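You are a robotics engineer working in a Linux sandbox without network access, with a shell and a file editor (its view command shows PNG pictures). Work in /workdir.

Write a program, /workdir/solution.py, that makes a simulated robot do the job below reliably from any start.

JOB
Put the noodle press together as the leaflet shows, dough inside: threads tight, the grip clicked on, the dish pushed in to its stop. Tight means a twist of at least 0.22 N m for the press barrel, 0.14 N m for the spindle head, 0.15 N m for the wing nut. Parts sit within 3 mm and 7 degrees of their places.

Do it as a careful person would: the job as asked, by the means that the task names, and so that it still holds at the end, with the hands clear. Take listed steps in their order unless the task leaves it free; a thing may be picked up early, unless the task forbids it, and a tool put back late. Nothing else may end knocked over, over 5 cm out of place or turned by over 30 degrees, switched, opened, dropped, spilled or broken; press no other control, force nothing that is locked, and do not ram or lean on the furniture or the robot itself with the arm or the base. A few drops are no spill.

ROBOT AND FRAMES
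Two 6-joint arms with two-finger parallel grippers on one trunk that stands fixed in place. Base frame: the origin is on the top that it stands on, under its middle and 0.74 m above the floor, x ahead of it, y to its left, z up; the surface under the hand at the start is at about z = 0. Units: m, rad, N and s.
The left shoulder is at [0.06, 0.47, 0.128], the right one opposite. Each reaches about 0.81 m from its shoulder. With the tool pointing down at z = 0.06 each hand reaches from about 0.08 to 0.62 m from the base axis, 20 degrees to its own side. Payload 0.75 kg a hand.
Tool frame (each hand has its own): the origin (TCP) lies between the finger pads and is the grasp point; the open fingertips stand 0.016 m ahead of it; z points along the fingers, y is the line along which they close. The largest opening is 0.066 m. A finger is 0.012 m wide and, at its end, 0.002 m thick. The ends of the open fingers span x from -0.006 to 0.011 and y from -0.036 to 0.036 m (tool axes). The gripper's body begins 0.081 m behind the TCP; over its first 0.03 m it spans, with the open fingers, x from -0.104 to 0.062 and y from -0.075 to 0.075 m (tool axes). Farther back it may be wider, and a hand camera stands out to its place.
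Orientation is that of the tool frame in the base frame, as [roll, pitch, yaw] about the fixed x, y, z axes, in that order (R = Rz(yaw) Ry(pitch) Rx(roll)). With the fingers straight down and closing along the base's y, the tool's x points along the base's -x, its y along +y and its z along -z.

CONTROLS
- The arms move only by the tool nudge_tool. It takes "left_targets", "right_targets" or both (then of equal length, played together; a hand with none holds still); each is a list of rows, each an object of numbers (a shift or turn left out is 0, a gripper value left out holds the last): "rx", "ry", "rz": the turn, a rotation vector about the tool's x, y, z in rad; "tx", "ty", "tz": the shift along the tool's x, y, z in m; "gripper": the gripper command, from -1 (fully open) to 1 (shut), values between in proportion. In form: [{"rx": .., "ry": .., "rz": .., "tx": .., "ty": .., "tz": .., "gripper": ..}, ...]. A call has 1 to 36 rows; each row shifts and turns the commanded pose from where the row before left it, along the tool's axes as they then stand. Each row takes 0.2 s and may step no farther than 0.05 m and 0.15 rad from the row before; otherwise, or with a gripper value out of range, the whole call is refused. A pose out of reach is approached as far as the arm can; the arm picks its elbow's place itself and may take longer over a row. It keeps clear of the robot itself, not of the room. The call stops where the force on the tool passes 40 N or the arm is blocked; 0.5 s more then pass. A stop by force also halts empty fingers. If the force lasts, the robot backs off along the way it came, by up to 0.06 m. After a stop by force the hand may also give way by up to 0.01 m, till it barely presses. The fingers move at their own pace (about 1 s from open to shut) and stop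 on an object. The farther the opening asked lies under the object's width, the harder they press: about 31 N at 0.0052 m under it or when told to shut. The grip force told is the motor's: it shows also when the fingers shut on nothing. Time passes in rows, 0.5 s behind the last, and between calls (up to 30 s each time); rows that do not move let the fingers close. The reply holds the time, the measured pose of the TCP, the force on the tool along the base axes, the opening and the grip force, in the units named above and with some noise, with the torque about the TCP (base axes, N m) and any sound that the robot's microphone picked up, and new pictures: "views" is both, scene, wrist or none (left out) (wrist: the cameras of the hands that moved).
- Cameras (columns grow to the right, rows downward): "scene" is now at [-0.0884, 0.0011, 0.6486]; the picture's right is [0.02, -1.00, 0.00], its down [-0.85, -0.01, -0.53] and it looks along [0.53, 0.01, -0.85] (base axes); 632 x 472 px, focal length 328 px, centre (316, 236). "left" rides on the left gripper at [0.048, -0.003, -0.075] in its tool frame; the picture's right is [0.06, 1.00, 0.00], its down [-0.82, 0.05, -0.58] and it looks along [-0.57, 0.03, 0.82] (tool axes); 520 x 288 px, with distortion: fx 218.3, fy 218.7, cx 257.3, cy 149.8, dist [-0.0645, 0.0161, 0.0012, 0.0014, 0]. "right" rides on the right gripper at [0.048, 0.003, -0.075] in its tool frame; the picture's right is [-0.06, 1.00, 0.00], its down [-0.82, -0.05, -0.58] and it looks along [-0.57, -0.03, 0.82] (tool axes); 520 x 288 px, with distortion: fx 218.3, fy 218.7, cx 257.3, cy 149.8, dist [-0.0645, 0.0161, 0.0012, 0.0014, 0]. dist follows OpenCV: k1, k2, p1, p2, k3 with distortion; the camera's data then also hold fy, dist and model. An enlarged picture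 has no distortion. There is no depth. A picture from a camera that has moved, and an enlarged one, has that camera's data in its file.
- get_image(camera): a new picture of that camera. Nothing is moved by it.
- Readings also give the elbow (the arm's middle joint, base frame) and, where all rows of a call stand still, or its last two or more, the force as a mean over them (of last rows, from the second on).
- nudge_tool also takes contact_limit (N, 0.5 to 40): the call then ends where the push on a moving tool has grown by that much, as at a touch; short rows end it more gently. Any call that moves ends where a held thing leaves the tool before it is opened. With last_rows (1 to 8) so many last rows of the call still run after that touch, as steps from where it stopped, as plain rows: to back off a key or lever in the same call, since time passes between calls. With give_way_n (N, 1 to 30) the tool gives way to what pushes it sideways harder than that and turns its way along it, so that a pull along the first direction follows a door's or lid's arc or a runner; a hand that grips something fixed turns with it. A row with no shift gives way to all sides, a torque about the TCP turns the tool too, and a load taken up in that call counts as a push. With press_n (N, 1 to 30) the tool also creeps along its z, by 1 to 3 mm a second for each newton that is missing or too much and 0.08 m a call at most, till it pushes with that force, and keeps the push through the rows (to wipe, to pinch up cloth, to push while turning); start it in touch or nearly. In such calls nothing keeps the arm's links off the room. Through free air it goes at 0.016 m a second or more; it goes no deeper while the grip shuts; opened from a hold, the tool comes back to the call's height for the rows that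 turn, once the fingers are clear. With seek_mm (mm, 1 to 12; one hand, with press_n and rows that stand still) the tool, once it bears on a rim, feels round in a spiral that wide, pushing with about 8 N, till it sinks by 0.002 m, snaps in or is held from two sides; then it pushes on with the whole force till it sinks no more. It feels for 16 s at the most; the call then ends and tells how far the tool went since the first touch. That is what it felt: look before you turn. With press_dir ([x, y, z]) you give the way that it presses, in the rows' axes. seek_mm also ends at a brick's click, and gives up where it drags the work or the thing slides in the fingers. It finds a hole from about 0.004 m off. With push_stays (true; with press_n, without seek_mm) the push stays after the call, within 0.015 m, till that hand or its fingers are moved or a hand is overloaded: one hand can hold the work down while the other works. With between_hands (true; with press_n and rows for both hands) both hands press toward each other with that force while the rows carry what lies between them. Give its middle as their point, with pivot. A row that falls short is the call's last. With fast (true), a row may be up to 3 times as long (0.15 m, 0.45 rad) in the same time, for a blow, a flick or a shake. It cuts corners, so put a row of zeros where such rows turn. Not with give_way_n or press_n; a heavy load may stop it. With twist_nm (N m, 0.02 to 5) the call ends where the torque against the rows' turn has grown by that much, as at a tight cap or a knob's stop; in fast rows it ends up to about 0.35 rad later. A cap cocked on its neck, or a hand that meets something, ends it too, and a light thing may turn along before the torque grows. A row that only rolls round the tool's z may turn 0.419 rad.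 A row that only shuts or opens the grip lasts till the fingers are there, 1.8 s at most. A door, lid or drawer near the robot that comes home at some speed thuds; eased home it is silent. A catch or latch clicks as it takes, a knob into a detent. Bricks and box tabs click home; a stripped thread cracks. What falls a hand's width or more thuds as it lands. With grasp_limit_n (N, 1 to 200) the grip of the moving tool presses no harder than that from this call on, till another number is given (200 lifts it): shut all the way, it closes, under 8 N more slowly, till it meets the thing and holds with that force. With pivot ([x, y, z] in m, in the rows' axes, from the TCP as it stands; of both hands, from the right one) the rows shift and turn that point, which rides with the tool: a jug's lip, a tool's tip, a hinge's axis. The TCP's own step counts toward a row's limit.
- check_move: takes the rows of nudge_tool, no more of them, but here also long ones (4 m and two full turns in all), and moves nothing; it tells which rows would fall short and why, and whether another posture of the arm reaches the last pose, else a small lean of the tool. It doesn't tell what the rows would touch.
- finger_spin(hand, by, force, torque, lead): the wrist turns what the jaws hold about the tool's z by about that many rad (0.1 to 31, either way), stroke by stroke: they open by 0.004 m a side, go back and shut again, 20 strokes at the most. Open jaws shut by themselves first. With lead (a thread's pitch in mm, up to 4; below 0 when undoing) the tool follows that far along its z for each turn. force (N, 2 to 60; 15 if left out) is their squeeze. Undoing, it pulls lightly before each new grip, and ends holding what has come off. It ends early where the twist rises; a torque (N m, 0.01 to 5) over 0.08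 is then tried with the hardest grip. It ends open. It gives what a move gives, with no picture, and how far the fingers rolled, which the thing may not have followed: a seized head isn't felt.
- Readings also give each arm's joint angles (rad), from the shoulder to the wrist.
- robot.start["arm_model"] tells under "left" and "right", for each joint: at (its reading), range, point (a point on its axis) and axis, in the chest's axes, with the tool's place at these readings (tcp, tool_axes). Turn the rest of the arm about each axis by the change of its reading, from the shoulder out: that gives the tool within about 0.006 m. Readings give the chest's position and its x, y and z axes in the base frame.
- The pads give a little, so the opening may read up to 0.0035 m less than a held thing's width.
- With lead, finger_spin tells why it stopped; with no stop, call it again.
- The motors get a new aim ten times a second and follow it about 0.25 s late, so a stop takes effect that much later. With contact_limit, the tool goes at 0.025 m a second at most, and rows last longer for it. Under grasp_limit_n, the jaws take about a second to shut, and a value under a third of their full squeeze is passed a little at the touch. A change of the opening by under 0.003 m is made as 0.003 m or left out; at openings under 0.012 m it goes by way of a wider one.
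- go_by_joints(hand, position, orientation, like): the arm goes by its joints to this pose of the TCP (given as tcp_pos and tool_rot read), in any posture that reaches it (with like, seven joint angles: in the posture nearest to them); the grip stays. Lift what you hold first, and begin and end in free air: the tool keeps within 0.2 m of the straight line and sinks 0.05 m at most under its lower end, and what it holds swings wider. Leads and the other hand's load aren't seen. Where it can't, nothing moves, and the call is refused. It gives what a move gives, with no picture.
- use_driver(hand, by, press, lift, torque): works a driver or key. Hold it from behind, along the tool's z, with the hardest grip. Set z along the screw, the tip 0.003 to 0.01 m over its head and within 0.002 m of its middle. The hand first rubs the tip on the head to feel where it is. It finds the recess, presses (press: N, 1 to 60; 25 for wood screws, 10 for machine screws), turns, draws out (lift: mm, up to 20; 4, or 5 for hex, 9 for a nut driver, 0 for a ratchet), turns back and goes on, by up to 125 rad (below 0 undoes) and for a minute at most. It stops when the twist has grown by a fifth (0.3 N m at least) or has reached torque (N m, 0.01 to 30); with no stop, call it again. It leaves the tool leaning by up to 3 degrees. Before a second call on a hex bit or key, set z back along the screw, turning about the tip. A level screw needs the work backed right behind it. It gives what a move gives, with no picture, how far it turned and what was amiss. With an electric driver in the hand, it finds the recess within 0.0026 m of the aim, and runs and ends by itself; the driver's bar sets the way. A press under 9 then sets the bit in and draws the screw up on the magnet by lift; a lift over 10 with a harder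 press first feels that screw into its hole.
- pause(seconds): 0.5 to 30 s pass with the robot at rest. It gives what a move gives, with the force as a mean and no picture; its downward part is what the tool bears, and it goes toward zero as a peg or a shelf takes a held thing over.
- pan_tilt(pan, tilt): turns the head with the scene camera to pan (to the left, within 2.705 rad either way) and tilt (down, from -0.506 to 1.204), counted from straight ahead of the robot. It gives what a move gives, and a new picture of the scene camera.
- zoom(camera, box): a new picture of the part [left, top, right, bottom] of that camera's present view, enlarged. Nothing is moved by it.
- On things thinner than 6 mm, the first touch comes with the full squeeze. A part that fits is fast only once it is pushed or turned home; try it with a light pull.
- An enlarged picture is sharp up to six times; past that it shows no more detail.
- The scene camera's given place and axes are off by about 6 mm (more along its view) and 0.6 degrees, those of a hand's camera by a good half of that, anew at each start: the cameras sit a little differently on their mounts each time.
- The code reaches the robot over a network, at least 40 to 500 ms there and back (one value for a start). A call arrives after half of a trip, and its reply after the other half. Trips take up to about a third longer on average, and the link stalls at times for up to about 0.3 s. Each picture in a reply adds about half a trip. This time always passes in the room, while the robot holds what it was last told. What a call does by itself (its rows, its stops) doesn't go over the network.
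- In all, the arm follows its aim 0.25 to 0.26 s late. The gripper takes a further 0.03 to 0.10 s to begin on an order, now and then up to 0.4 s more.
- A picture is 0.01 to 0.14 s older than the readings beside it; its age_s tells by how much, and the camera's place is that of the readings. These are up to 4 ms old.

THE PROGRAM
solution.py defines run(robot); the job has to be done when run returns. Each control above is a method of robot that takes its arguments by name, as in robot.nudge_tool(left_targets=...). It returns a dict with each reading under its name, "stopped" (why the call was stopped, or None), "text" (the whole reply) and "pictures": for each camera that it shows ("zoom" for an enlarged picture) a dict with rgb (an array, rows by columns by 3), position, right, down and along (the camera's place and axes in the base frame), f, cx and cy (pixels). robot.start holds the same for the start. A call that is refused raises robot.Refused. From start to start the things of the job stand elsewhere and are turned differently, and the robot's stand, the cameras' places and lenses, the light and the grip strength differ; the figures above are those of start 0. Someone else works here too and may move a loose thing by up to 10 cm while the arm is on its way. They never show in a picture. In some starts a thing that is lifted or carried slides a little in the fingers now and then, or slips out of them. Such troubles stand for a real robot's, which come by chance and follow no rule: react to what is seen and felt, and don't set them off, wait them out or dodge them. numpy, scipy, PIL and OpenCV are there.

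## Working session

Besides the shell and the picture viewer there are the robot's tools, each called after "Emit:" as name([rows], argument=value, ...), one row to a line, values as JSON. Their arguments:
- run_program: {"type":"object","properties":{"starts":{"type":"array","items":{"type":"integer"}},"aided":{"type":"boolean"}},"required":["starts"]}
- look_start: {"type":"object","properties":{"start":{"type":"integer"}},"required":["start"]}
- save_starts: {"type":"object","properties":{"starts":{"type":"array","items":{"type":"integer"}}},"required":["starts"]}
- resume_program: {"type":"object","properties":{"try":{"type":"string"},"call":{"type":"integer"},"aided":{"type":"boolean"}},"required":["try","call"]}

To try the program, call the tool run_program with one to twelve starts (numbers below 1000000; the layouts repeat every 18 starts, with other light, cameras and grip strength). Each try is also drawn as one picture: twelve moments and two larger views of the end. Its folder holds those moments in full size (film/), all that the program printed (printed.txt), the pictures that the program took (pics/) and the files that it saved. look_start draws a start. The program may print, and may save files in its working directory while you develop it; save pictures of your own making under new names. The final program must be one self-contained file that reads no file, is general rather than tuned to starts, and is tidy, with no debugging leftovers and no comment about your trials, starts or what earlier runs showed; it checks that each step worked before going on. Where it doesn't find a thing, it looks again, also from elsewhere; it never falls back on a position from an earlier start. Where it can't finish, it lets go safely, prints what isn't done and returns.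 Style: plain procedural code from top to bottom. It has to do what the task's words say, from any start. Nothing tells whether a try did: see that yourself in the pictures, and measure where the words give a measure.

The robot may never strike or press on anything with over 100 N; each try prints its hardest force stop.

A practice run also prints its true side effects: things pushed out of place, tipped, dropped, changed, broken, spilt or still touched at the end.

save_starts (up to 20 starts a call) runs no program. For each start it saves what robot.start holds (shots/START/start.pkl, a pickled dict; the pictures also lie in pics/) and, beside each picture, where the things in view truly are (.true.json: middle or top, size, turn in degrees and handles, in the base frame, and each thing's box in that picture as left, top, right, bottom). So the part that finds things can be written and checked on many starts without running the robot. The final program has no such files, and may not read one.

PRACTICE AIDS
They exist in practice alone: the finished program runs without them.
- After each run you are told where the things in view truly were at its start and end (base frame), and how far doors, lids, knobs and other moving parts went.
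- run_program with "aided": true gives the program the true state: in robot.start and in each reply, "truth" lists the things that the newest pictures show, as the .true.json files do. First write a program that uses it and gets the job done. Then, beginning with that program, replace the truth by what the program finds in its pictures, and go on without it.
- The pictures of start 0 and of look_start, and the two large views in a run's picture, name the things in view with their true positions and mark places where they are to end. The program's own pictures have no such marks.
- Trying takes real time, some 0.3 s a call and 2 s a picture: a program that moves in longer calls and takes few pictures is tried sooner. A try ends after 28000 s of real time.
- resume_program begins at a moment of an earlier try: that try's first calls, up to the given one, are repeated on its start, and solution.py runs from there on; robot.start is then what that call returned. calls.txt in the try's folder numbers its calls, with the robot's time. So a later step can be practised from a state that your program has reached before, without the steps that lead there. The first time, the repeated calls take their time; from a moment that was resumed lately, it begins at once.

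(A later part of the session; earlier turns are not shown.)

```bash
cd /workdir; cat src/c_arm.py src/d_fit.py src/e_belief.py
```

```text
# ---------------------------------------------------------------- the arms' geometry

SIDE = {"left": 1, "right": -1}
DOWN = about_y(np.pi)
UPPER_ARM, CRANKED, FOREARM, HAND = 0.3059, 0.1974, 0.3, 0.2
JOINT_RANGE = np.array([[-3.05, 3.05], [-1.81, 1.22], [0.03, 3.1], [-3.05, 3.05], [-1.83, 2.19], [-3.05, 3.05]])


def shoulder(hand):
    return np.array([0.06, 0.47 * SIDE[hand], 0.128])


def links_of(hand, joints):
    """The frames of the six joints, each turning about its z, and of the tool."""
    way, flat = -SIDE[hand], about_x(-np.pi / 2)
    waist = shift(*shoulder(hand)) @ about_z(way * joints[0])
    upper = waist @ about_y(joints[1] + CRANKED)
    elbow = upper @ shift(z=UPPER_ARM) @ about_y(joints[2] - CRANKED)
    forearm = elbow @ shift(z=FOREARM) @ about_z(way * joints[3])
    wrist = forearm @ about_y(joints[4])
    spin = wrist @ about_z(way * joints[5])
    flip = DOWN if way < 0 else np.eye(4)
    return [waist @ flip, upper @ flat, elbow @ flat, forearm @ flip, wrist @ flat, spin @ flip, spin @ shift(z=HAND)]


def forward(hand, joints):
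    return links_of(hand, joints)[-1]


def backward(hand, tool):
    """Joint angles for a tool pose, with the wrist bent down; None where it is too far."""
    way = -SIDE[hand]
    x, y, z = tool[:3, 3] - HAND * tool[:3, 2] - shoulder(hand)
    span = np.sqrt(x * x + y * y + z * z)
    if not 0.05 < span < UPPER_ARM + FOREARM:
        return None
    inner = np.arccos((UPPER_ARM ** 2 + span ** 2 - FOREARM ** 2) / (2 * UPPER_ARM * span))
    elbow = np.arccos((span ** 2 - UPPER_ARM ** 2 - FOREARM ** 2) / (2 * UPPER_ARM * FOREARM))
    heading, lift = np.arctan2(y, x), np.arctan2(np.hypot(x, y), z) - inner
    m = (about_z(heading) @ about_y(lift + elbow))[:3, :3].T @ tool[:3, :3]
    return np.array([way * heading, lift - CRANKED, elbow + CRANKED, way * np.arctan2(m[1, 2], m[0, 2]),
                     np.arccos(np.clip(m[2, 2], -1, 1)), way * np.arctan2(m[2, 1], -m[2, 0])])


# ---------------------------------------------------------------- fitting models to pictures

def make_view(picture):
    axes = np.c_[picture["right"], picture["down"], picture["along"]]
    frame = pose(Rotation.from_matrix(axes).as_matrix(), picture["position"])
    tones = cv2.GaussianBlur(np.sqrt(picture["rgb"].astype(np.float32) + 6), (0, 0), 0.8)
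    tones = np.dstack([tones.mean(2), tones[..., 0] - tones[..., 1], tones[..., 2] - tones[..., 1]])
    return {"pose": frame, "f": picture["f"], "centre": np.array([picture["cx"], picture["cy"]]) - 0.5,
            "rgb": picture["rgb"], "tones": tones, "size": np.array(tones.shape[1::-1]), "responses": {}}


def project(view, points):
    local = carry(inverse(view["pose"]), points)
    return view["centre"] + view["f"] * local[..., :2] / np.maximum(local[..., 2:], 1e-3)


def on_plane(view, pixels, z):
    pixels = np.asarray(pixels, float)
    rays = np.concatenate([(pixels - view["centre"]) / view["f"], np.ones_like(pixels[..., :1])], -1)
    rays = rays @ view["pose"][:3, :3].T
    return view["pose"][:3, 3] + rays * (z - view["pose"][2, 3]) / np.minimum(rays[..., 2:], -1e-3)


def middle_of(body):
    return carry(body["pose"], body["model"]["middle"])


def hidden(eye, points, body, own=None):
    """Which points the body hides from the eye; own tells the hull that each point lies on."""
    back = inverse(body["pose"])
    eye, points = carry(back, eye), carry(back, points)
    rays = points - eye
    lengths = np.linalg.norm(rays, axis=1)
    out = np.zeros(len(points), bool)

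    def passing(ball):
        reach = np.clip(rays @ (ball["middle"] - eye) / lengths ** 2, 0, 1)
        return np.linalg.norm(eye + rays * reach[:, None] - ball["middle"], axis=1) < ball["radius"]

    if not passing(body["model"]).any():
        return out
    for index, hull in enumerate(body["model"]["hulls"]):
        near = np.flatnonzero(passing(hull) & ~out & (own != index))
        if len(near):
            normals, offsets = hull["planes"][:, :3], hull["planes"][:, 3] + body.get("skin", 0.15 * MM)
            rate = rays[near] @ normals.T
            cross = -(normals @ eye + offsets) / np.where(np.abs(rate) < 1e-12, 1e-12, rate)
            enter = np.where(rate < 0, cross, 0).max(1)
            leave = np.where(rate >= 0, cross, 1).min(1)
            out[near] = enter < np.minimum(leave, 1)
    return out


def outline(view, body, others=(), spacing=5.0):
    """Points on the body's visible edges, with their pixels and the edges' normals in the picture."""
    edges = body["model"]["edges"]
    eye = carry(inverse(body["pose"]), view["pose"][:3, 3])
    sight = eye - edges[:, :3]
    first, second = (sight * edges[:, 6:9]).sum(1) > 0, (sight * edges[:, 9:12]).sum(1) > 0
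    edges = edges[(first != second) | (first & (edges[:, 12] > 0))]
    start, run = edges[:, :3], edges[:, 3:6] - edges[:, :3]
    sight = start + run / 2 - eye
    lengths = view["f"] * np.linalg.norm(np.cross(run, sight), axis=1) / (sight ** 2).sum(1)
    ends = np.cumsum(np.minimum(lengths, 2000))
    along = np.arange(spacing / 2, ends[-1:].sum(), spacing)
    index = np.searchsorted(ends, along)
    share = 1 - (ends[index] - along) / np.minimum(lengths[index], 2000)
    points = carry(body["pose"], start[index] + run[index] * share[:, None])
    pixels = project(view, points)
    keep = np.flatnonzero(((pixels > 3) & (pixels < view["size"] - 4)).all(1))
    keep = keep[~hidden(view["pose"][:3, 3], points[keep], body, edges[index[keep], 13])]
    for other in others:
        if other is not body and len(keep):
            keep = keep[~hidden(view["pose"][:3, 3], points[keep], other)]
    points, pixels, index = points[keep], pixels[keep], index[keep]
    tangents = unit(project(view, points + 1e-4 * unit(run[index]) @ body["pose"][:3, :3].T) - pixels)
    return points, pixels, tangents[:, ::-1] * [1, -1]


def edges_across(view, pixels, normals, reach):
    """The strongest few edges on each normal: their offsets in pixels and strengths from 0 to 1."""
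    steps = np.arange(-reach - 4, reach + 5, dtype=np.float32)
    lines = pixels[:, None] + steps[None, :, None] * normals[:, None]
    tangents = (normals[:, ::-1] * [1, -1])[:, None]
    profile = sum(cv2.remap(view["tones"], (lines + side * tangents).astype(np.float32), None, cv2.INTER_LINEAR,
                            borderMode=cv2.BORDER_REPLICATE) for side in (-2, 0, 2)) / 3
    slope = np.linalg.norm(profile[:, 2:] - profile[:, :-2], axis=2)
    left, mid, right = slope[:, 2:-4], slope[:, 3:-3], slope[:, 4:-2]
    sharp = mid - 0.7 * np.minimum(slope[:, :-6], slope[:, 6:])
    strength = np.where((mid >= left) & (mid > right), sharp ** 2 / (sharp ** 2 + 0.35 ** 2), 0)
    offsets = steps[4:-4] + (left - right) / np.minimum(2 * (left - 2 * mid + right), -1e-6)
    best = np.argsort(-strength, axis=1)[:, :4]
    return np.take_along_axis(offsets, best, 1), np.take_along_axis(strength, best, 1)


def agreement(view, body, others=()):
    """The share of the body's visible edges that the picture shows, and their length in pixels."""
    _, pixels, normals = outline(view, body, others, 4.0)
    if len(pixels) < 6:
        return 0.0, 0.0
    offsets, strengths = edges_across(view, pixels, normals, 3)
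    return float((strengths * np.exp(-0.5 * (offsets / 1.2) ** 2)).max(1).mean()), len(pixels) * 4.0


def displaced(bodies, twists):
    """Copies of the bodies, each shifted and turned about its middle by its six numbers (base axes)."""
    return [{**body, "pose": shift(*middle_of(body)) @ nudged(twist) @ shift(*-middle_of(body)) @ body["pose"]}
            for body, twist in zip(bodies, twists.reshape(-1, 6))]


def edge_points(view, bodies, others, spacing):
    """The bodies' edge pixels, their normals, and how the pixels move with the bodies' twists."""
    pixels, normals, motions = [], [], []
    for index, body in enumerate(bodies):
        points, where, across = outline(view, body, [*bodies, *others], spacing)
        local = carry(inverse(view["pose"]), points)
        slopes = view["pose"][:3, :2].T - (local[:, :2] / local[:, 2:])[..., None] * view["pose"][:3, 2]
        slopes = slopes * view["f"] / local[:, 2, None, None]
        motion = np.zeros((len(points), 2, 6 * len(bodies)))
        motion[..., 6 * index:6 * index + 6] = np.dstack([slopes, np.cross((points - middle_of(body))[:, None], slopes)])
        pixels.append(where), normals.append(across), motions.append(motion)
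    return np.vstack(pixels), np.vstack(normals), np.vstack(motions)


def responses(view, cell):
    """For eight directions, how well an edge of that direction suits each cell of the picture."""
    if cell not in view["responses"]:
        tones = cv2.resize(view["tones"], None, fx=1 / cell, fy=1 / cell, interpolation=cv2.INTER_AREA)
        dx, dy = cv2.Sobel(tones, -1, 1, 0) / 4, cv2.Sobel(tones, -1, 0, 1) / 4
        xx, xy, yy = (dx * dx).sum(2), (dx * dy).sum(2), (dy * dy).sum(2)
        maps = [np.maximum((xx - yy) * np.cos(a) + 2 * xy * np.sin(a), 0) ** 2 / (xx + yy + 1e-6) / (xx + yy + 0.25)
                for a in np.arange(8) * np.pi / 4]
        maps = np.array([cv2.GaussianBlur(cv2.dilate(m.astype(np.float32), np.ones((3, 3))), (0, 0), 0.9) for m in maps])
        view["responses"][cell] = np.pad(maps - 0.5 * maps.mean(0), ((0, 0), (1, 1), (1, 1)))
    return view["responses"][cell]


def guesses(view, bodies, prior, others=(), count=2400):
    """Twists drawn from the prior that lay the bodies' edges best on the picture's: (score, twists), best first."""
    pixels, normals, motions = edge_points(view, bodies, others, 6.0)
    keep = RANDOM.permutation(len(pixels))[:140]
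    root = np.linalg.cholesky(prior)
    pixels, normals, modes = pixels[keep], normals[keep], motions[keep] @ root
    sway = np.sqrt((modes ** 2).sum() / max(2 * len(keep), 1))
    if sway < 2.5:
        return [(0.0, np.zeros(len(prior)))]
    cell = 1 if sway < 7 else 2 if sway < 25 else 3
    maps = responses(view, cell)
    directions = np.round(np.arctan2(normals[:, 1], normals[:, 0]) / np.pi * 8).astype(int) % 8
    draws = np.vstack([np.zeros(len(prior)), 1.2 * RANDOM.standard_normal((count, len(prior)))])
    for scatter in (0.3, 0.15, 0):
        moved = (modes.reshape(-1, len(prior)) @ draws.T).reshape(len(pixels), 2, -1)
        cells = ((pixels[..., None] + moved + 0.5) / cell + 1).astype(int)
        scores = maps[directions[:, None], cells[:, 1].clip(0, maps.shape[1] - 1),
                      cells[:, 0].clip(0, maps.shape[2] - 1)].mean(0)
        best = []
        for index in np.argsort(-scores)[:60]:
            if len(best) < 4 and all(np.abs(moved[..., index] - moved[..., k]).mean() > 2 * cell for k in best):
                best.append(index)
        if scatter:
            around = np.repeat(draws[best], count // 8, 0)
            draws = np.vstack([draws[best], around + scatter * RANDOM.standard_normal(around.shape)])
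    return [(float(scores[index]), root @ draws[index]) for index in best]


def fit(view, bodies, prior, twists, others=(), reaches=(8, 5, 3)):
    """From a guess on, finds the twists that lay the bodies' edges on the picture's, and their covariance."""
    root = np.linalg.cholesky(prior)
    moved, system = np.linalg.solve(root, twists), np.eye(len(prior))
    for reach in reaches:
        pixels, normals, motions = edge_points(view, displaced(bodies, root @ moved), others, 5.0)
        if len(pixels) < 6:
            break
        rows, step = (normals[..., None] * motions).sum(1) @ root, np.zeros(len(prior))
        offsets, strengths = edges_across(view, pixels, normals, reach)
        for width in np.geomspace(0.6 * reach, max(0.2 * reach, 0.7), 6):
            weights = strengths * np.exp(-0.5 * ((offsets - (rows @ step)[:, None]) / width) ** 2)
            total = weights.sum(1) + 1e-9
            trust = total / (total + 0.3) / (width ** 2 + 1.5)
            system = (rows.T * trust) @ rows + np.eye(len(prior))
            step = np.linalg.solve(system, rows.T @ (trust * (weights * offsets).sum(1) / total) - moved)
        moved = moved + step
    return root @ moved, root @ np.linalg.solve(system, root.T)


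# ---------------------------------------------------------------- what the robot believes
# One Kalman filter holds the errors of the three cameras and two arms, and the poses of all things.
# An arm's errors: joint offsets (6), base shift (3), a slack that changes with posture (6), camera mount (6).

SLOTS = {"scene": slice(0, 6), "left": slice(6, 27), "right": slice(27, 48),
         **{name: slice(48 + 6 * k, 54 + 6 * k) for k, name in enumerate(SHAPES)}}
SIZE = 48 + 6 * len(SHAPES)
errors, cov = np.zeros(SIZE), np.zeros((SIZE, SIZE))
link, arms, lenses, things = {}, {"left": {}, "right": {}}, {}, {}


def spread(shifts, turns):
    return np.r_[np.broadcast_to(shifts, 3) * MM, np.broadcast_to(turns, 3) * DEG]


def tool_of(reply, hand):
    return pose(Rotation.from_euler("xyz", reply[hand + "_tool_rot"]).as_matrix(), reply[hand + "_tcp_pos"])


def note_posture(hand, tool):
    joints = backward(hand, tool)
    joints = arms[hand]["joints"] if joints is None else joints
    change = np.linalg.norm(joints - arms[hand]["joints"])
    arms[hand]["joints"] = joints
    if change > 0.002:
        keep, slack = np.exp(-0.02 - change), np.arange(SIZE)[SLOTS[hand]][9:15]
        errors[slack] *= keep
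        cov[slack] *= keep
        cov[:, slack] *= keep
        cov[slack, slack] += (1 - keep ** 2) * spread(0.9, 0.25) ** 2


def call(control, **arguments):
    """Uses a control of the robot and takes note of the readings."""
    reply = getattr(link["robot"], control)(**arguments)
    for hand in SIDE:
        if hand + "_tcp_pos" in reply:
            note_posture(hand, tool_of(reply, hand))
            arms[hand]["width"] = reply[hand + "_width"]
    return reply


def begin(robot):
    link["robot"] = robot
    for camera, picture in robot.start["pictures"].items():
        view = make_view(picture)
        lenses[camera] = {key: view[key] for key in ("pose", "f", "centre", "size")}
    for hand in SIDE:
        tool = tool_of(robot.start, hand)
        arms[hand].update(joints=backward(hand, tool), aim=backward(hand, tool), width=robot.start[hand + "_width"],
                          mount=inverse(tool) @ lenses[hand]["pose"])
    arm = np.r_[np.array([1, 0.5, 0.6, 2.8, 2.8, 2.8]) * DEG, np.array([9, 6, 3]) * MM,
                spread(0.9, 0.25), spread([2.5, 2, 4], 0.4)]
    cov[:48, :48] = np.diag(np.r_[spread([5, 5, 8], 0.6), arm, arm] ** 2)


def twist_slopes(frame):
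    """Turns a twist in the frame's axes into one about the base's origin."""
    axes = frame[:3, :3]
    return np.block([[axes, np.cross(frame[:3, 3], axes.T).T], [np.zeros((3, 3)), axes]])


def frame_of(name):
    """The true pose of a tool or a thing, and the twist that each error adds to it."""
    if name in SIDE:
        own, slopes = errors[SLOTS[name]], np.zeros((6, SIZE))
        links = [shift(*own[6:9]) @ frame for frame in links_of(name, arms[name]["joints"] + own[:6])]
        tool = links[6] @ nudged(own[9:15])
        axes = [np.r_[np.cross(frame[:3, 3], frame[:3, 2]), frame[:3, 2]] for frame in links[:6]]
        slopes[:, SLOTS[name]] = np.c_[np.transpose(axes), np.eye(6, 3), twist_slopes(tool), np.zeros((6, 6))]
        return tool, slopes
    parent, slopes = frame_of(things[name]["on"]) if things[name]["on"] else (np.eye(4), np.zeros((6, SIZE)))
    frame = parent @ things[name]["local"]
    slopes[:, SLOTS[name]] = twist_slopes(pose(parent, carry(frame, SHAPES[name]["middle"])))
    return frame, slopes


def pose_of(name):
    return frame_of(name)[0]


def camera_of(camera):
    if camera in SIDE:
        tool, slopes = frame_of(camera)
        frame = tool @ arms[camera]["mount"]
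    else:
        frame, slopes = lenses[camera]["pose"], np.zeros((6, SIZE))
    mount = slice(SLOTS[camera].stop - 6, SLOTS[camera].stop)
    frame = frame @ nudged(errors[mount])
    slopes[:, mount] = twist_slopes(frame)
    return frame, slopes


def believe(name, frame, on, shifts, turns):
    """Takes the thing to be at this pose, riding on a hand, another thing or None, within mm and degrees."""
    things[name] = {"on": on, "local": inverse(pose_of(on)) @ frame if on else frame}
    cov[SLOTS[name]], cov[:, SLOTS[name]] = 0, 0
    doubt(name, shifts, turns)


def doubt(name, shifts, turns):
    cov[SLOTS[name], SLOTS[name]] += np.diag(spread(shifts, turns) ** 2)


def body_of(name):
    frame, slopes = frame_of(name)
    return {"name": name, "model": SHAPES[name], "pose": frame, "slopes": slopes}


def fingers_of(hand):
    tool, slopes = frame_of(hand)
    return [{"name": "finger", "model": FINGERS[side], "pose": tool @ shift(y=side * arms[hand]["width"] / 2),
             "slopes": slopes} for side in FINGERS]


def carrier_of(name):
    """The hand that carries the thing, or None."""
    on = things[name]["on"]
    return carrier_of(on) if on in things else on


def snapshot(camera, points=None):
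    """A picture enlarged to the points, or of the whole view."""
    lens = {**lenses[camera], "pose": camera_of(camera)[0]}
    middle, share = lens["size"] / 2, 1.0
    if points is not None:
        pixels = project(lens, points).clip(0, lens["size"])
        middle = (pixels.min(0) + pixels.max(0)) / 2
        share = np.clip(((np.ptp(pixels, axis=0) + 12) / lens["size"]).max(), 1 / 3.2 if camera in SIDE else 1 / 6, 1)
    half = lens["size"] * share / 2
    middle = middle.clip(half, lens["size"] - half)
    window = [int(round(value)) for value in (*(middle - half), *(middle + half))]
    view = make_view(call("zoom", camera=camera, box=window)["pictures"]["zoom"])
    if camera in SIDE:
        note_posture(camera, view["pose"] @ inverse(arms[camera]["mount"]))
    else:
        lenses[camera]["pose"] = view["pose"]
    return {**view, "camera": camera, "pose": camera_of(camera)[0]}


def occluders(view):
    return [body_of(name) for name in things] + (fingers_of(view["camera"]) if view["camera"] in SIDE else [])


def expectation(view, bodies):
    """How the bodies' twists before the camera follow the errors, and the covariance of those twists."""
    eye, own = camera_of(view["camera"])
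    slopes, noise = [], np.zeros((6 * len(bodies),) * 2)
    for k, body in enumerate(bodies):
        middle, radius = middle_of(body), body["model"]["radius"]
        slopes.append(twist_slopes(shift(*-middle)) @ (body["slopes"] - own))
        ray = middle - eye[:3, 3]
        blur = (0.3 if body["name"] == "finger" else 0.12) * MM + 0.2 * np.linalg.norm(ray) / view["f"]
        noise[6 * k:6 * k + 3, 6 * k:6 * k + 3] = blur ** 2 * (np.eye(3) + np.outer(ray, ray) / (1.5 * radius) ** 2)
        noise[6 * k + 3:6 * k + 6, 6 * k + 3:6 * k + 6] = (blur / radius) ** 2 * np.eye(3)
    slopes = np.vstack(slopes)
    return slopes, slopes @ cov @ slopes.T + noise


def learn(slopes, prior, twists, posterior):
    gain = np.linalg.solve(prior, slopes @ cov).T
    change = gain @ twists
    cov[:] -= gain @ (prior - posterior) @ gain.T
    cov[:] = (cov + cov.T) / 2
    errors[:48] += change[:48]
    for name, thing in things.items():
        thing["local"] = displaced([{"model": SHAPES[name], "pose": thing["local"]}], change[SLOTS[name]])[0]["pose"]


def observe(view, bodies):
    """Fits the bodies to the picture and learns from those that it shows; returns their agreements by name."""
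    view["pose"] = camera_of(view["camera"])[0]
    others = occluders(view)
    bodies = [body for body in bodies if len(outline(view, body, [other for other in others
                                                                   if other["name"] != body["name"]], 8.0)[0]) > 7]
    if not bodies:
        return {}
    others = [other for other in others if all(other["name"] != body["name"] for body in bodies)]
    slopes, prior = expectation(view, bodies)
    results = []
    for _, guess in guesses(view, bodies, prior, others)[:3]:
        twists, posterior = fit(view, bodies, prior, guess, others)
        moved = displaced(bodies, twists)
        shares, lengths = np.transpose([agreement(view, body, [*moved, *others]) for body in moved])
        merit = shares @ lengths / max(lengths.sum(), 1) - 0.001 * twists @ np.linalg.solve(prior, twists)
        results.append((merit, shares, twists, posterior))
        if merit > 0.72:
            break
    _, shares, twists, posterior = max(results, key=lambda result: result[0])
    shown = shares > 0.45
    if not shown.any():
        return {}
    if not shown.all():
        bodies, rows = [body for body, good in zip(bodies, shown) if good], np.repeat(shown, 6)
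        slopes, prior = slopes[rows], prior[np.ix_(rows, rows)]
        twists, posterior = fit(view, bodies, prior, twists[rows], others, (5, 3))
    learn(slopes, prior, twists, posterior)
    return {body["name"]: share for body, share in zip(bodies, shares[shown])}


def look(camera, points=None):
    """Takes a picture and learns from all that it shows; returns the agreements of the things seen."""
    view, seen = snapshot(camera, points), {}
    if camera in SIDE:
        observe(view, fingers_of(camera))
    for name in things:
        if things[name]["on"] is None:
            doubt(name, [0.1, 0.1, 0], [0, 0, 0.05])
    for carrier in (*SIDE, None):
        seen |= observe(view, [body_of(name) for name in things if carrier_of(name) == carrier and name != "leaflet"])
    return seen


def points_of(name, margin=0.0):
    points = carry(pose_of(name), SHAPES[name]["points"])
    return points + margin * unit(points - points.mean(0))
```

```bash
cd /workdir; cat src/f_find.py src/g_move.py
```

```text
# ---------------------------------------------------------------- finding things

# Colours as log(red / green) and log(blue / green), taken relative to the table top's.
COLOURS = {"table": (0.01, 0.01), "grey": (0.17, 0.04), "beige": (0.27, -0.21), "wood": (0.39, -0.28),
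           "brass": (0.41, -0.62), "teal": (-0.47, 0.28), "blue": (-0.29, 0.45), "red": (0.85, -0.1)}
MATERIALS = [*COLOURS, "black", "odd"]
CELL = 2 * MM
GRID = np.dstack([*np.meshgrid(np.arange(0.02, 0.73, CELL), np.arange(-0.76, 0.76, CELL), indexing="ij")])
# For each thing: its main colour, its width in the map (mm) and the ways that it can rest.
LYING = about_x(np.pi / 2)
LOOKS = {
    "leaflet": ("grey", 150, [np.eye(4)]),
    "beige": ("beige", 240, [np.eye(4)]),
    "blue": ("blue", 240, [np.eye(4)]),
    "stand": ("teal", 140, [np.eye(4)]),
    "dish": ("grey", 76, [np.eye(4)]),
    "head": ("brass", 56, [np.eye(4), LYING, about_x(113 * DEG)]),
    "barrel": ("grey", 62, [np.eye(4), about_x(94 * DEG), about_x(np.pi)]),
    "dough": ("grey", 44, [np.eye(4), about_x(16 * DEG), LYING]),
    "die": ("brass", 46, [np.eye(4), about_x(14 * DEG)]),
    "crank": ("teal", 44, [about_x(roll * DEG) for roll in (0, 28, -28, 90, -90)] + [about_y(-18 * DEG) @ about_x(np.pi)]),
    "grip": ("wood", 26, [np.eye(4), about_x(87 * DEG), about_x(112 * DEG), about_x(65 * DEG), about_x(np.pi)]),
    "nut": ("brass", 24, [np.eye(4)] + [LYING @ about_z(roll * DEG) for roll in (0, 19, -19)]),
}
ROUND = ("head", "barrel", "dough", "die", "grip")
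FLAT = ("leaflet", "beige", "blue", "stand")


def logs_of(view):
    logs = np.log(cv2.GaussianBlur(view["rgb"].astype(np.float32), (0, 0), 0.8) + 4)
    return np.dstack([logs[..., 0] - logs[..., 1], logs[..., 2] - logs[..., 1], logs[..., 1]])


def palette_of(views):
    """The materials' colours and brightness in this light; the table is the greenest third of the pictures."""
    logs = np.vstack([logs_of(view)[::3, ::3].reshape(-1, 3) for view in views])
    green = -logs[:, :2].max(1)
    palette = np.c_[list(COLOURS.values()), np.zeros(len(COLOURS))] + np.median(logs[green > np.percentile(green, 65)], 0)
    nearest = np.linalg.norm(logs[:, None, :2] - palette[:, :2], axis=2).argmin(1)
    for board in map(MATERIALS.index, ("beige", "blue")):
        if (nearest == board).sum() > 200:
            palette[board] = np.median(logs[nearest == board], 0)
    return palette.astype(np.float32)


def materials_in(view):
    if "materials" not in view:
        logs, palette = logs_of(view), lenses[view["camera"]]["palette"]
        distances = np.array([np.hypot(logs[..., 0] - red, logs[..., 1] - blue) for red, blue, _ in palette])
        found, off = distances.argmin(0).astype(np.uint8), distances.min(0)
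        light = logs[..., 2] - palette[found, 2]
        table, grey, beige, blue = (found == MATERIALS.index(name) for name in ("table", "grey", "beige", "blue"))
        found[table & (off > 0.08) | blue & (off > 0.12) | beige & ((off > 0.07) | (np.abs(light) > 0.25))] = MATERIALS.index("odd")
        found[(table | grey) & (light < -0.85)] = MATERIALS.index("black")
        view["materials"] = found
    return view["materials"]


def silhouette(view, bodies, without=()):
    """Where the bodies lie in the picture, less their pieces of the given materials."""
    mask = np.zeros(view["size"][::-1], np.uint8)
    for body in bodies:
        for hull in body["model"]["hulls"]:
            if hull["material"] not in without:
                corners = project(view, carry(body["pose"], hull["points"])).clip(-5000, 5000)
                cv2.fillConvexPoly(mask, cv2.convexHull(corners.round().astype(np.int32)), 1)
    return mask


def likeness(view, name):
    """1 where the picture has the thing's colour and 0.5 on other foreground, unless a known thing is there."""
    view["pose"] = camera_of(view["camera"])[0]
    worth = [1 if material == LOOKS[name][0] else 0 if material in ("table", "beige", "blue", "black") or name in FLAT
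             else 0.5 for material in MATERIALS]
    known = silhouette(view, [body_of(other) for other in things if other != name], ("beige", "blue"))
    return np.float32(worth)[materials_in(view)] * (cv2.dilate(known, np.ones((7, 7))) == 0)


def from_above(views, masks, height):
    """The pictures' masks drawn into one map of the plane at this height."""
    points = np.dstack([GRID, np.full(GRID.shape[:2], height)])
    return np.max([cv2.remap(mask.astype(np.float32), project(view, points).astype(np.float32), None, cv2.INTER_LINEAR)
                   for view, mask in zip(views, masks)], 0)


def likely_spots(views, name):
    """The places on the table that look most like the thing, best first."""
    height = 0 if name in FLAT else 15 * MM
    mask = from_above(views, [likeness(view, name) for view in views], height) * link["table"]
    if name == "leaflet":
        strips = cv2.blur(mask, (210, 12), borderType=cv2.BORDER_CONSTANT)
        row = np.argmax(strips.max(1) > 0.5)
        return [np.r_[GRID[row, np.argmax(strips[min(row + 6, len(mask) - 1)])] + [SHAPES[name]["middle"][0], 0], 0]]
    size, spots = round(LOOKS[name][1] * MM / CELL), []
    density = cv2.blur(cv2.blur(mask, (size, size)), (size // 2, size // 2))
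    while len(spots) < 4 and density.max() > 0.1:
        row, column = np.unravel_index(density.argmax(), density.shape)
        spots.append(np.r_[GRID[row, column], height])
        cv2.circle(density, (int(column), int(row)), size, 0, -1)
    return spots


def floor_under(points):
    """The height of the table, a board, its bars or the stand's plate under each point."""
    heights = np.zeros(len(points))
    for name, count in (("beige", 1), ("blue", 3), ("stand", 1)):
        if name in things and not carrier_of(name):
            local = carry(inverse(pose_of(name)), points)[:, :2]
            for hull in SHAPES[name]["hulls"][:count]:
                low, high = hull["points"].min(0), hull["points"].max(0)
                heights = np.maximum(heights, ((local > low[:2]) & (local < high[:2])).all(1) * high[2])
    return heights


def resting(name, frame):
    """The pose lowered or raised till the thing rests on what lies under it."""
    if name in FLAT:
        return shift(*frame[:2, 3]) @ about_z(yaw_of(frame))
    points = carry(frame, SHAPES[name]["points"])
    return shift(z=(floor_under(points) - points[:, 2]).max()) @ frame


def colour_match(view, body):
    """How well the thing's colour fills the body's silhouette and ends at its outline."""
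    like, inside = likeness(view, body["name"]), silhouette(view, [body])
    around = cv2.dilate(inside, np.ones((25, 25))) > inside
    return like[inside > 0].sum() / max(inside.sum(), 1) - like[around].sum() / max(around.sum(), 1)


def rest_spread(name, frame):
    """How closely a resting pose is known (mm, degrees): loosely where the thing may lean on an edge."""
    if name in FLAT:
        return [6, 6, 0.3], [0.15, 0.15, 6]
    points = carry(frame, SHAPES[name]["points"])
    points = np.vstack([points.mean(0) + (points - points.mean(0)) * share for share in (0.4, 0.7, 1.1)])
    return ([4, 4, 3], [7, 7, 8]) if np.ptp(floor_under(points)) > MM else ([4, 4, 0.7], [1.5, 1.5, 8])


def best_rest(view, name, spot):
    """The resting pose near the spot that suits the picture best, and its merit."""
    shape, others = SHAPES[name], [body for body in occluders(view) if body["name"] not in (name, "beige", "blue")]
    core = np.average([hull["middle"] for hull in shape["hulls"]], 0, [hull["radius"] ** 3 for hull in shape["hulls"]])
    wander = np.diag(spread([np.clip(shape["radius"] / MM / 5, 5, 14)] * 2 + [0.1], [0.1, 0.1, 3]) ** 2)
    found = []
    for rest in LOOKS[name][2]:
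        tried, odds = [], -0.2 * (rest[2, 2] < -0.9 or name == "dough" and rest[2, 2] < 0.5)
        headings = np.arange(0, 180 if name in ("beige", "dish") else 360, 6 if name in FLAT else 10)
        if name == "leaflet":
            headings = np.arange(-21, 22, 3)
        if name in ROUND and abs(rest[2, 2]) > 0.99:
            headings = [0]
        for heading in headings:
            frame = resting(name, shift(*spot) @ about_z(heading * DEG) @ rest @ shift(*-core))
            if name != "leaflet":
                now = carry(frame, core)
                frame = resting(name, shift(*on_plane(view, project(view, spot), now[2]) - now) @ frame)
            body = {"name": name, "model": shape, "pose": frame}
            score, twist = guesses(view, [body], wander, count=560)[0]
            tried.append((score, odds, displaced([body], twist)[0]))
        found += sorted(tried, key=lambda item: -item[0])[:4]
    results = []
    for _, odds, body in found:
        body.update(pose=resting(name, body["pose"]), slopes=0)
        prior = expectation(view, [body])[1] + np.diag(spread(*rest_spread(name, body["pose"])) ** 2)
        body = displaced([body], fit(view, [body], prior, np.zeros(6), others, (10, 8, 5, 3))[0])[0]
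        results.append((agreement(view, body, others)[0] + 0.5 * colour_match(view, body) + odds, body["pose"]))
    return max(results, key=lambda result: result[0])


def find(views, name):
    """Searches the views for the thing, enlarges the likely spots and takes the best fit into the belief."""
    things.pop(name, None)
    results = []
    for spot in likely_spots(views, name):
        reach = SHAPES[name]["radius"] + 20 * MM
        view = snapshot(views[0]["camera"], spot + reach * np.vstack([np.eye(3), -np.eye(3)]))
        results.append((*best_rest(view, name, spot), view))
        if results[-1][0] > 0.92:
            break
    merit, frame, view = max(results, key=lambda result: result[0], default=(0, None, None))
    if merit < 0.8:
        return False
    believe(name, resting(name, frame) if name in FLAT else frame, None, *rest_spread(name, frame))
    return name == "leaflet" or name in observe(view, [body_of(name)])


def survey():
    """Pictures of the two halves of the table; the first ones also tell where the table and the napkin are."""
    views = [snapshot("scene", [[0.1, 0.02 * -side, 0], [0.7, 0.02 * -side, 0], [0.3, 0.62 * side, 0]]) for side in (1, -1)]
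    if "table" not in link:
        lenses["scene"]["palette"] = palette_of(views)
        top, red = [np.uint8(from_above(views, [materials_in(view) == MATERIALS.index(material) for view in views],
                                        15 * MM) > 0.5) for material in ("table", "red")]
        top = cv2.fillConvexPoly(0 * top, cv2.convexHull(cv2.findNonZero(cv2.erode(top, np.ones((9, 9))))), 1)
        _, patches, sizes, _ = cv2.connectedComponentsWithStats(cv2.dilate(red, np.ones((13, 13))))
        cloth = (patches > 0) & (sizes[patches, cv2.CC_STAT_AREA] > 2000)
        link["table"] = top * ~cloth * (np.linalg.norm(GRID, axis=2) > 0.08)
        folds = GRID[::4, ::4][cv2.erode(np.uint8(cloth), np.ones((17, 17)))[::4, ::4] > 0]
        link["cloth"] = np.c_[folds, np.full(len(folds), 0.025)]
    return views


# ---------------------------------------------------------------- moving the arms

OPEN = 65.9 * MM
PLAY = np.array([4.5, 28, 8.2, 3.5, 2, 4.5]) / 1000
SAFE_RANGE = np.array([[-2.9, 2.9], [-1.6, 1.15], [0.56, 2.85], [-2.9, 2.9], [0.25, 2.12], [-2.98, 2.98]])
HAND_SOLIDS = [box(-22, 22, -77, 77, -100, -75), box(20, 64, -13, 13, -95, -68), box(-42, 15, -21, 21, -135, -100),
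               box(-42, 28, -35, 35, -225, -135),
               np.array([(x, y, z) for x, z in ((-110, -96), (-120, -119), (-77, -139), (-42, -135), (-42, -105))
                         for y in (-23, 23)])]


class Setback(Exception):
    """A step did not go as planned; the robot looks again and starts it anew."""


def slack_of(joints):
    """How far the joints are from their safe limits, in rad."""
    return -1.0 if joints is None else min((joints - SAFE_RANGE[:, 0]).min(), (SAFE_RANGE[:, 1] - joints).min())


def joints_for(hand, tool):
    """The joint readings at which the tool truly has this pose, or None."""
    own = errors[SLOTS[hand]]
    joints = backward(hand, shift(*-own[6:9]) @ tool @ inverse(nudged(own[9:15])))
    return None if joints is None else joints - own[:6]


def play_of(hand):
    """How far each joint may trail its aim; the shoulder's friction grows with the reach."""
    wrist = links_of(hand, arms[hand]["joints"])[4][:3, 3]
    return PLAY * [1, np.linalg.norm((wrist - shoulder(hand))[:2]), 1, 1, 1, 1]


def row_of(change):
    return dict(zip(("tx", "ty", "tz", "rx", "ry", "rz"), map(float, np.r_[change[:3, 3], turn_of(change)])))


def drive(hand, postures, pace=1.0, touching=False, **options):
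    """Runs the joints through the postures, with the aim leading each joint by its play."""
    arm, play = arms[hand], play_of(hand)
    start = now = arm["joints"]
    lead, aims = (arm["aim"] - now).clip(-play, play), [arm["aim"]]
    for posture in postures:
        change = posture - now
        lead = np.where(np.abs(change) > 0.0008, 0.9 * play * np.sign(change), lead)
        far, angle = np.sum([gap(forward(hand, now + change * k / 4), forward(hand, now + change * (k + 1) / 4))
                             for k in range(4)], 0)
        count = int(max(far / 0.03, angle / 0.11, np.abs(change).max() / 0.15) / pace) + 1
        first = int(np.abs(now + lead - aims[-1]).max() < 0.002)
        aims += [now + lead + change * k / count for k in range(first, count + 1)]
        now = posture
    aims[-1:] = [aims[-1] + (aims[-2] - aims[-1]) * share for share in (0.45, 0.15, 0)]
    tools = [forward(hand, aim) for aim in aims]
    rows = [row_of(inverse(a) @ b) for a, b in zip(tools, tools[1:])]
    for first in range(0, len(rows), 36):
        reply = call("nudge_tool", **{hand + "_targets": rows[first:first + 36]}, **options)
        if reply["stopped"]:
            arm["aim"] = arm["joints"]
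            return reply
    arm["aim"] = aims[-1]
    if not touching:
        lag, moved = aims[-1] - arm["joints"], (arm["joints"] - start) * np.sign(lead) > 0.002
        arm["aim"] = arm["joints"] + np.where(moved, (lag + play * np.sign(lead)) / 2, lag).clip(-1.2 * play, 1.2 * play)
    return reply


def line_between(start, goal):
    """Poses along the straight way to the goal."""
    far, angle = gap(start, goal)
    count = int(max(far / 0.01, angle / 0.08)) + 1
    return [pose(start[:3, :3] @ turn(turn_of(inverse(start) @ goal) * k / count),
                 start[:3, 3] + (goal - start)[:3, 3] * k / count) for k in range(1, count + 1)]


def glide(hand, goal, pace=1.0, **options):
    """Moves the tool along a straight line."""
    postures = [joints_for(hand, tool) for tool in line_between(pose_of(hand), goal)]
    if min(map(slack_of, postures)) < -0.2:
        raise Setback(f"the {hand} arm does not reach")
    return drive(hand, postures, pace, **options)


def settle(hand, goal, within=0.8 * MM, tries=4):
    """Moves the tool to the goal and corrects what the soft joints leave over; returns the distance left."""
    for _ in range(tries):
        off = np.linalg.norm((pose_of(hand) - goal)[:3, 3] * [1, 1, 0.6])
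        if off < within and gap(pose_of(hand), goal)[1] < 20 * within or glide(hand, goal)["stopped"]:
            break
    return gap(pose_of(hand), goal)[0]


def set_jaws(hand, width, force=200):
    order = float(np.clip(1 - 2 * width / OPEN, -1, 1))
    return call("nudge_tool", **{hand + "_targets": [{"gripper": order}]}, grasp_limit_n=force)


# ---------------------------------------------------------------- keeping clear

def surface(shape, spacing):
    """Points spread over the faces of a model."""
    points = []
    for hull in shape["hulls"]:
        for corners in hull["points"][ConvexHull(hull["points"]).simplices]:
            shares = np.linspace(0, 1, int(np.linalg.norm(corners - np.roll(corners, 1, 0), axis=1).max() / spacing * 2) + 2)
            points += [corners[0] + (corners[1] - corners[0]) * u + np.outer(shares[shares <= 1.001 - u], corners[2] - corners[0])
                       for u in shares]
    points = np.vstack(points)
    return points[np.unique(np.round(points / spacing), axis=0, return_index=True)[1]]


SURFACES = {name: surface(shape, np.clip(shape["radius"] / 14, 3 * MM, 12 * MM)) for name, shape in SHAPES.items()}
TRUNK = surface(model([("black", lathe((48, 0), (48, 60))), ("black", lathe((30, 60), (30, 500)))]), 15 * MM)


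def obstacles(without=()):
    """Points on everything that stands on the table."""
    return np.vstack([TRUNK, link.get("cloth", TRUNK[:0])] + [carry(pose_of(name), SURFACES[name]) for name in things
                                                   if name not in without and not carrier_of(name)])


def bulk_of(solids):
    """Corners and face planes of convex solids given in mm."""
    planes = [np.unique(ConvexHull(points * MM).equations.round(5), axis=0) for points in solids]
    return {"corners": np.vstack(solids) * MM, "planes": np.vstack(planes),
            "starts": np.cumsum([0] + [len(rows) for rows in planes[:-1]])}


def hand_bulk(width, loads=()):
    """The hand at this opening with boxes round its loads, given as (name, pose in the tool's frame)."""
    sections = [(-3, 8, 0, 2, 16), (-12, 15, 0, 15, -15), (-26, 27, 0, 29, -48), (-26, 27, 0, 29, -76)]
    solids = [np.vstack([finger_section(*a, side), finger_section(*b, side)]) + [0, side * width / MM / 2, 0]
              for a, b in zip(sections, sections[1:]) for side in (1, -1)]
    for name, frame in loads:
        limits = np.c_[SHAPES[name]["points"].min(0), SHAPES[name]["points"].max(0)]
        solids.append(carry(frame, box(*limits.ravel())) / MM)
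    return bulk_of(solids + HAND_SOLIDS)


def present_bulk(hand):
    return hand_bulk(arms[hand]["width"], [(name, inverse(pose_of(hand)) @ pose_of(name)) for name in things
                                           if carrier_of(name) == hand])


def room(tool, bulk, cloud):
    """The distance from the bulk at this pose to the nearest of the points, up to 40 mm."""
    local = carry(inverse(tool), cloud)
    local = local[((local > bulk["corners"].min(0) - 0.04) & (local < bulk["corners"].max(0) + 0.04)).all(1)]
    sides = bulk["planes"][:, :3] @ local.T + bulk["planes"][:, 3:]
    return np.maximum.reduceat(sides, bulk["starts"]).min(initial=0.04)


def arm_room(hand, joints, bulk, cloud):
    """The distance from the hand and forearm to the table and the points."""
    own = errors[SLOTS[hand]]
    links = [shift(*own[6:9]) @ frame for frame in links_of(hand, joints + own[:6])]
    local = carry(inverse(links[3]), cloud[cloud[:, 2] > 0.05])
    local[:, 2] = np.maximum(np.abs(local[:, 2] - SIDE[hand] * FOREARM / 2) - FOREARM / 2, 0)
    return min(room(links[6], bulk, cloud), carry(links[6], bulk["corners"])[:, 2].min(),
               np.linalg.norm(local, axis=1).min() - 0.04)


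def travel(hand, goal):
    """Takes the tool through free air to the goal, by a way round where the straight one is blocked."""
    start, end = arms[hand]["joints"], joints_for(hand, goal)
    if slack_of(end) < -0.1:
        raise Setback(f"the {hand} arm does not reach")
    bulk, cloud = present_bulk(hand), obstacles()
    ends = [(joints, arm_room(hand, joints, bulk, cloud) - 2 * MM) for joints in (start, end)]

    def blocked(joints):
        margin = min(25 * MM, *(free + 0.04 * np.linalg.norm(joints - near) for near, free in ends))
        return arm_room(hand, joints, bulk, cloud) < margin

    for attempt in range(600):
        swerve = np.sqrt(attempt) * 0.05 * (RANDOM.standard_normal(6) + 0.4 * RANDOM.standard_normal((2, 6)))
        swerve *= [0.3, 0.7, 0.7, 0.4, 0.7, 0.3]
        vias = (start + np.outer(np.sort(RANDOM.uniform(size=2)), end - start) + swerve).clip(*SAFE_RANGE.T)
        way = [start, *vias, end] if attempt else [start, end]
        if not any(map(blocked, way[1:-1])) and not any(
                blocked(a + (b - a) * share) for a, b in zip(way, way[1:])
                for share in RANDOM.permutation(np.linspace(0, 1, int(np.abs(b - a).max() / 0.03) + 2))):
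            if drive(hand, way[1:])["stopped"]:
                raise Setback(f"the {hand} arm was stopped on its way")
            return
    raise Setback(f"no free way for the {hand} arm")


def park(hand):
    goal = pose(DOWN, [0.25, 0.5 * SIDE[hand], 0.28])
    if gap(pose_of(hand), goal)[0] > 0.03:
        travel(hand, goal)
```

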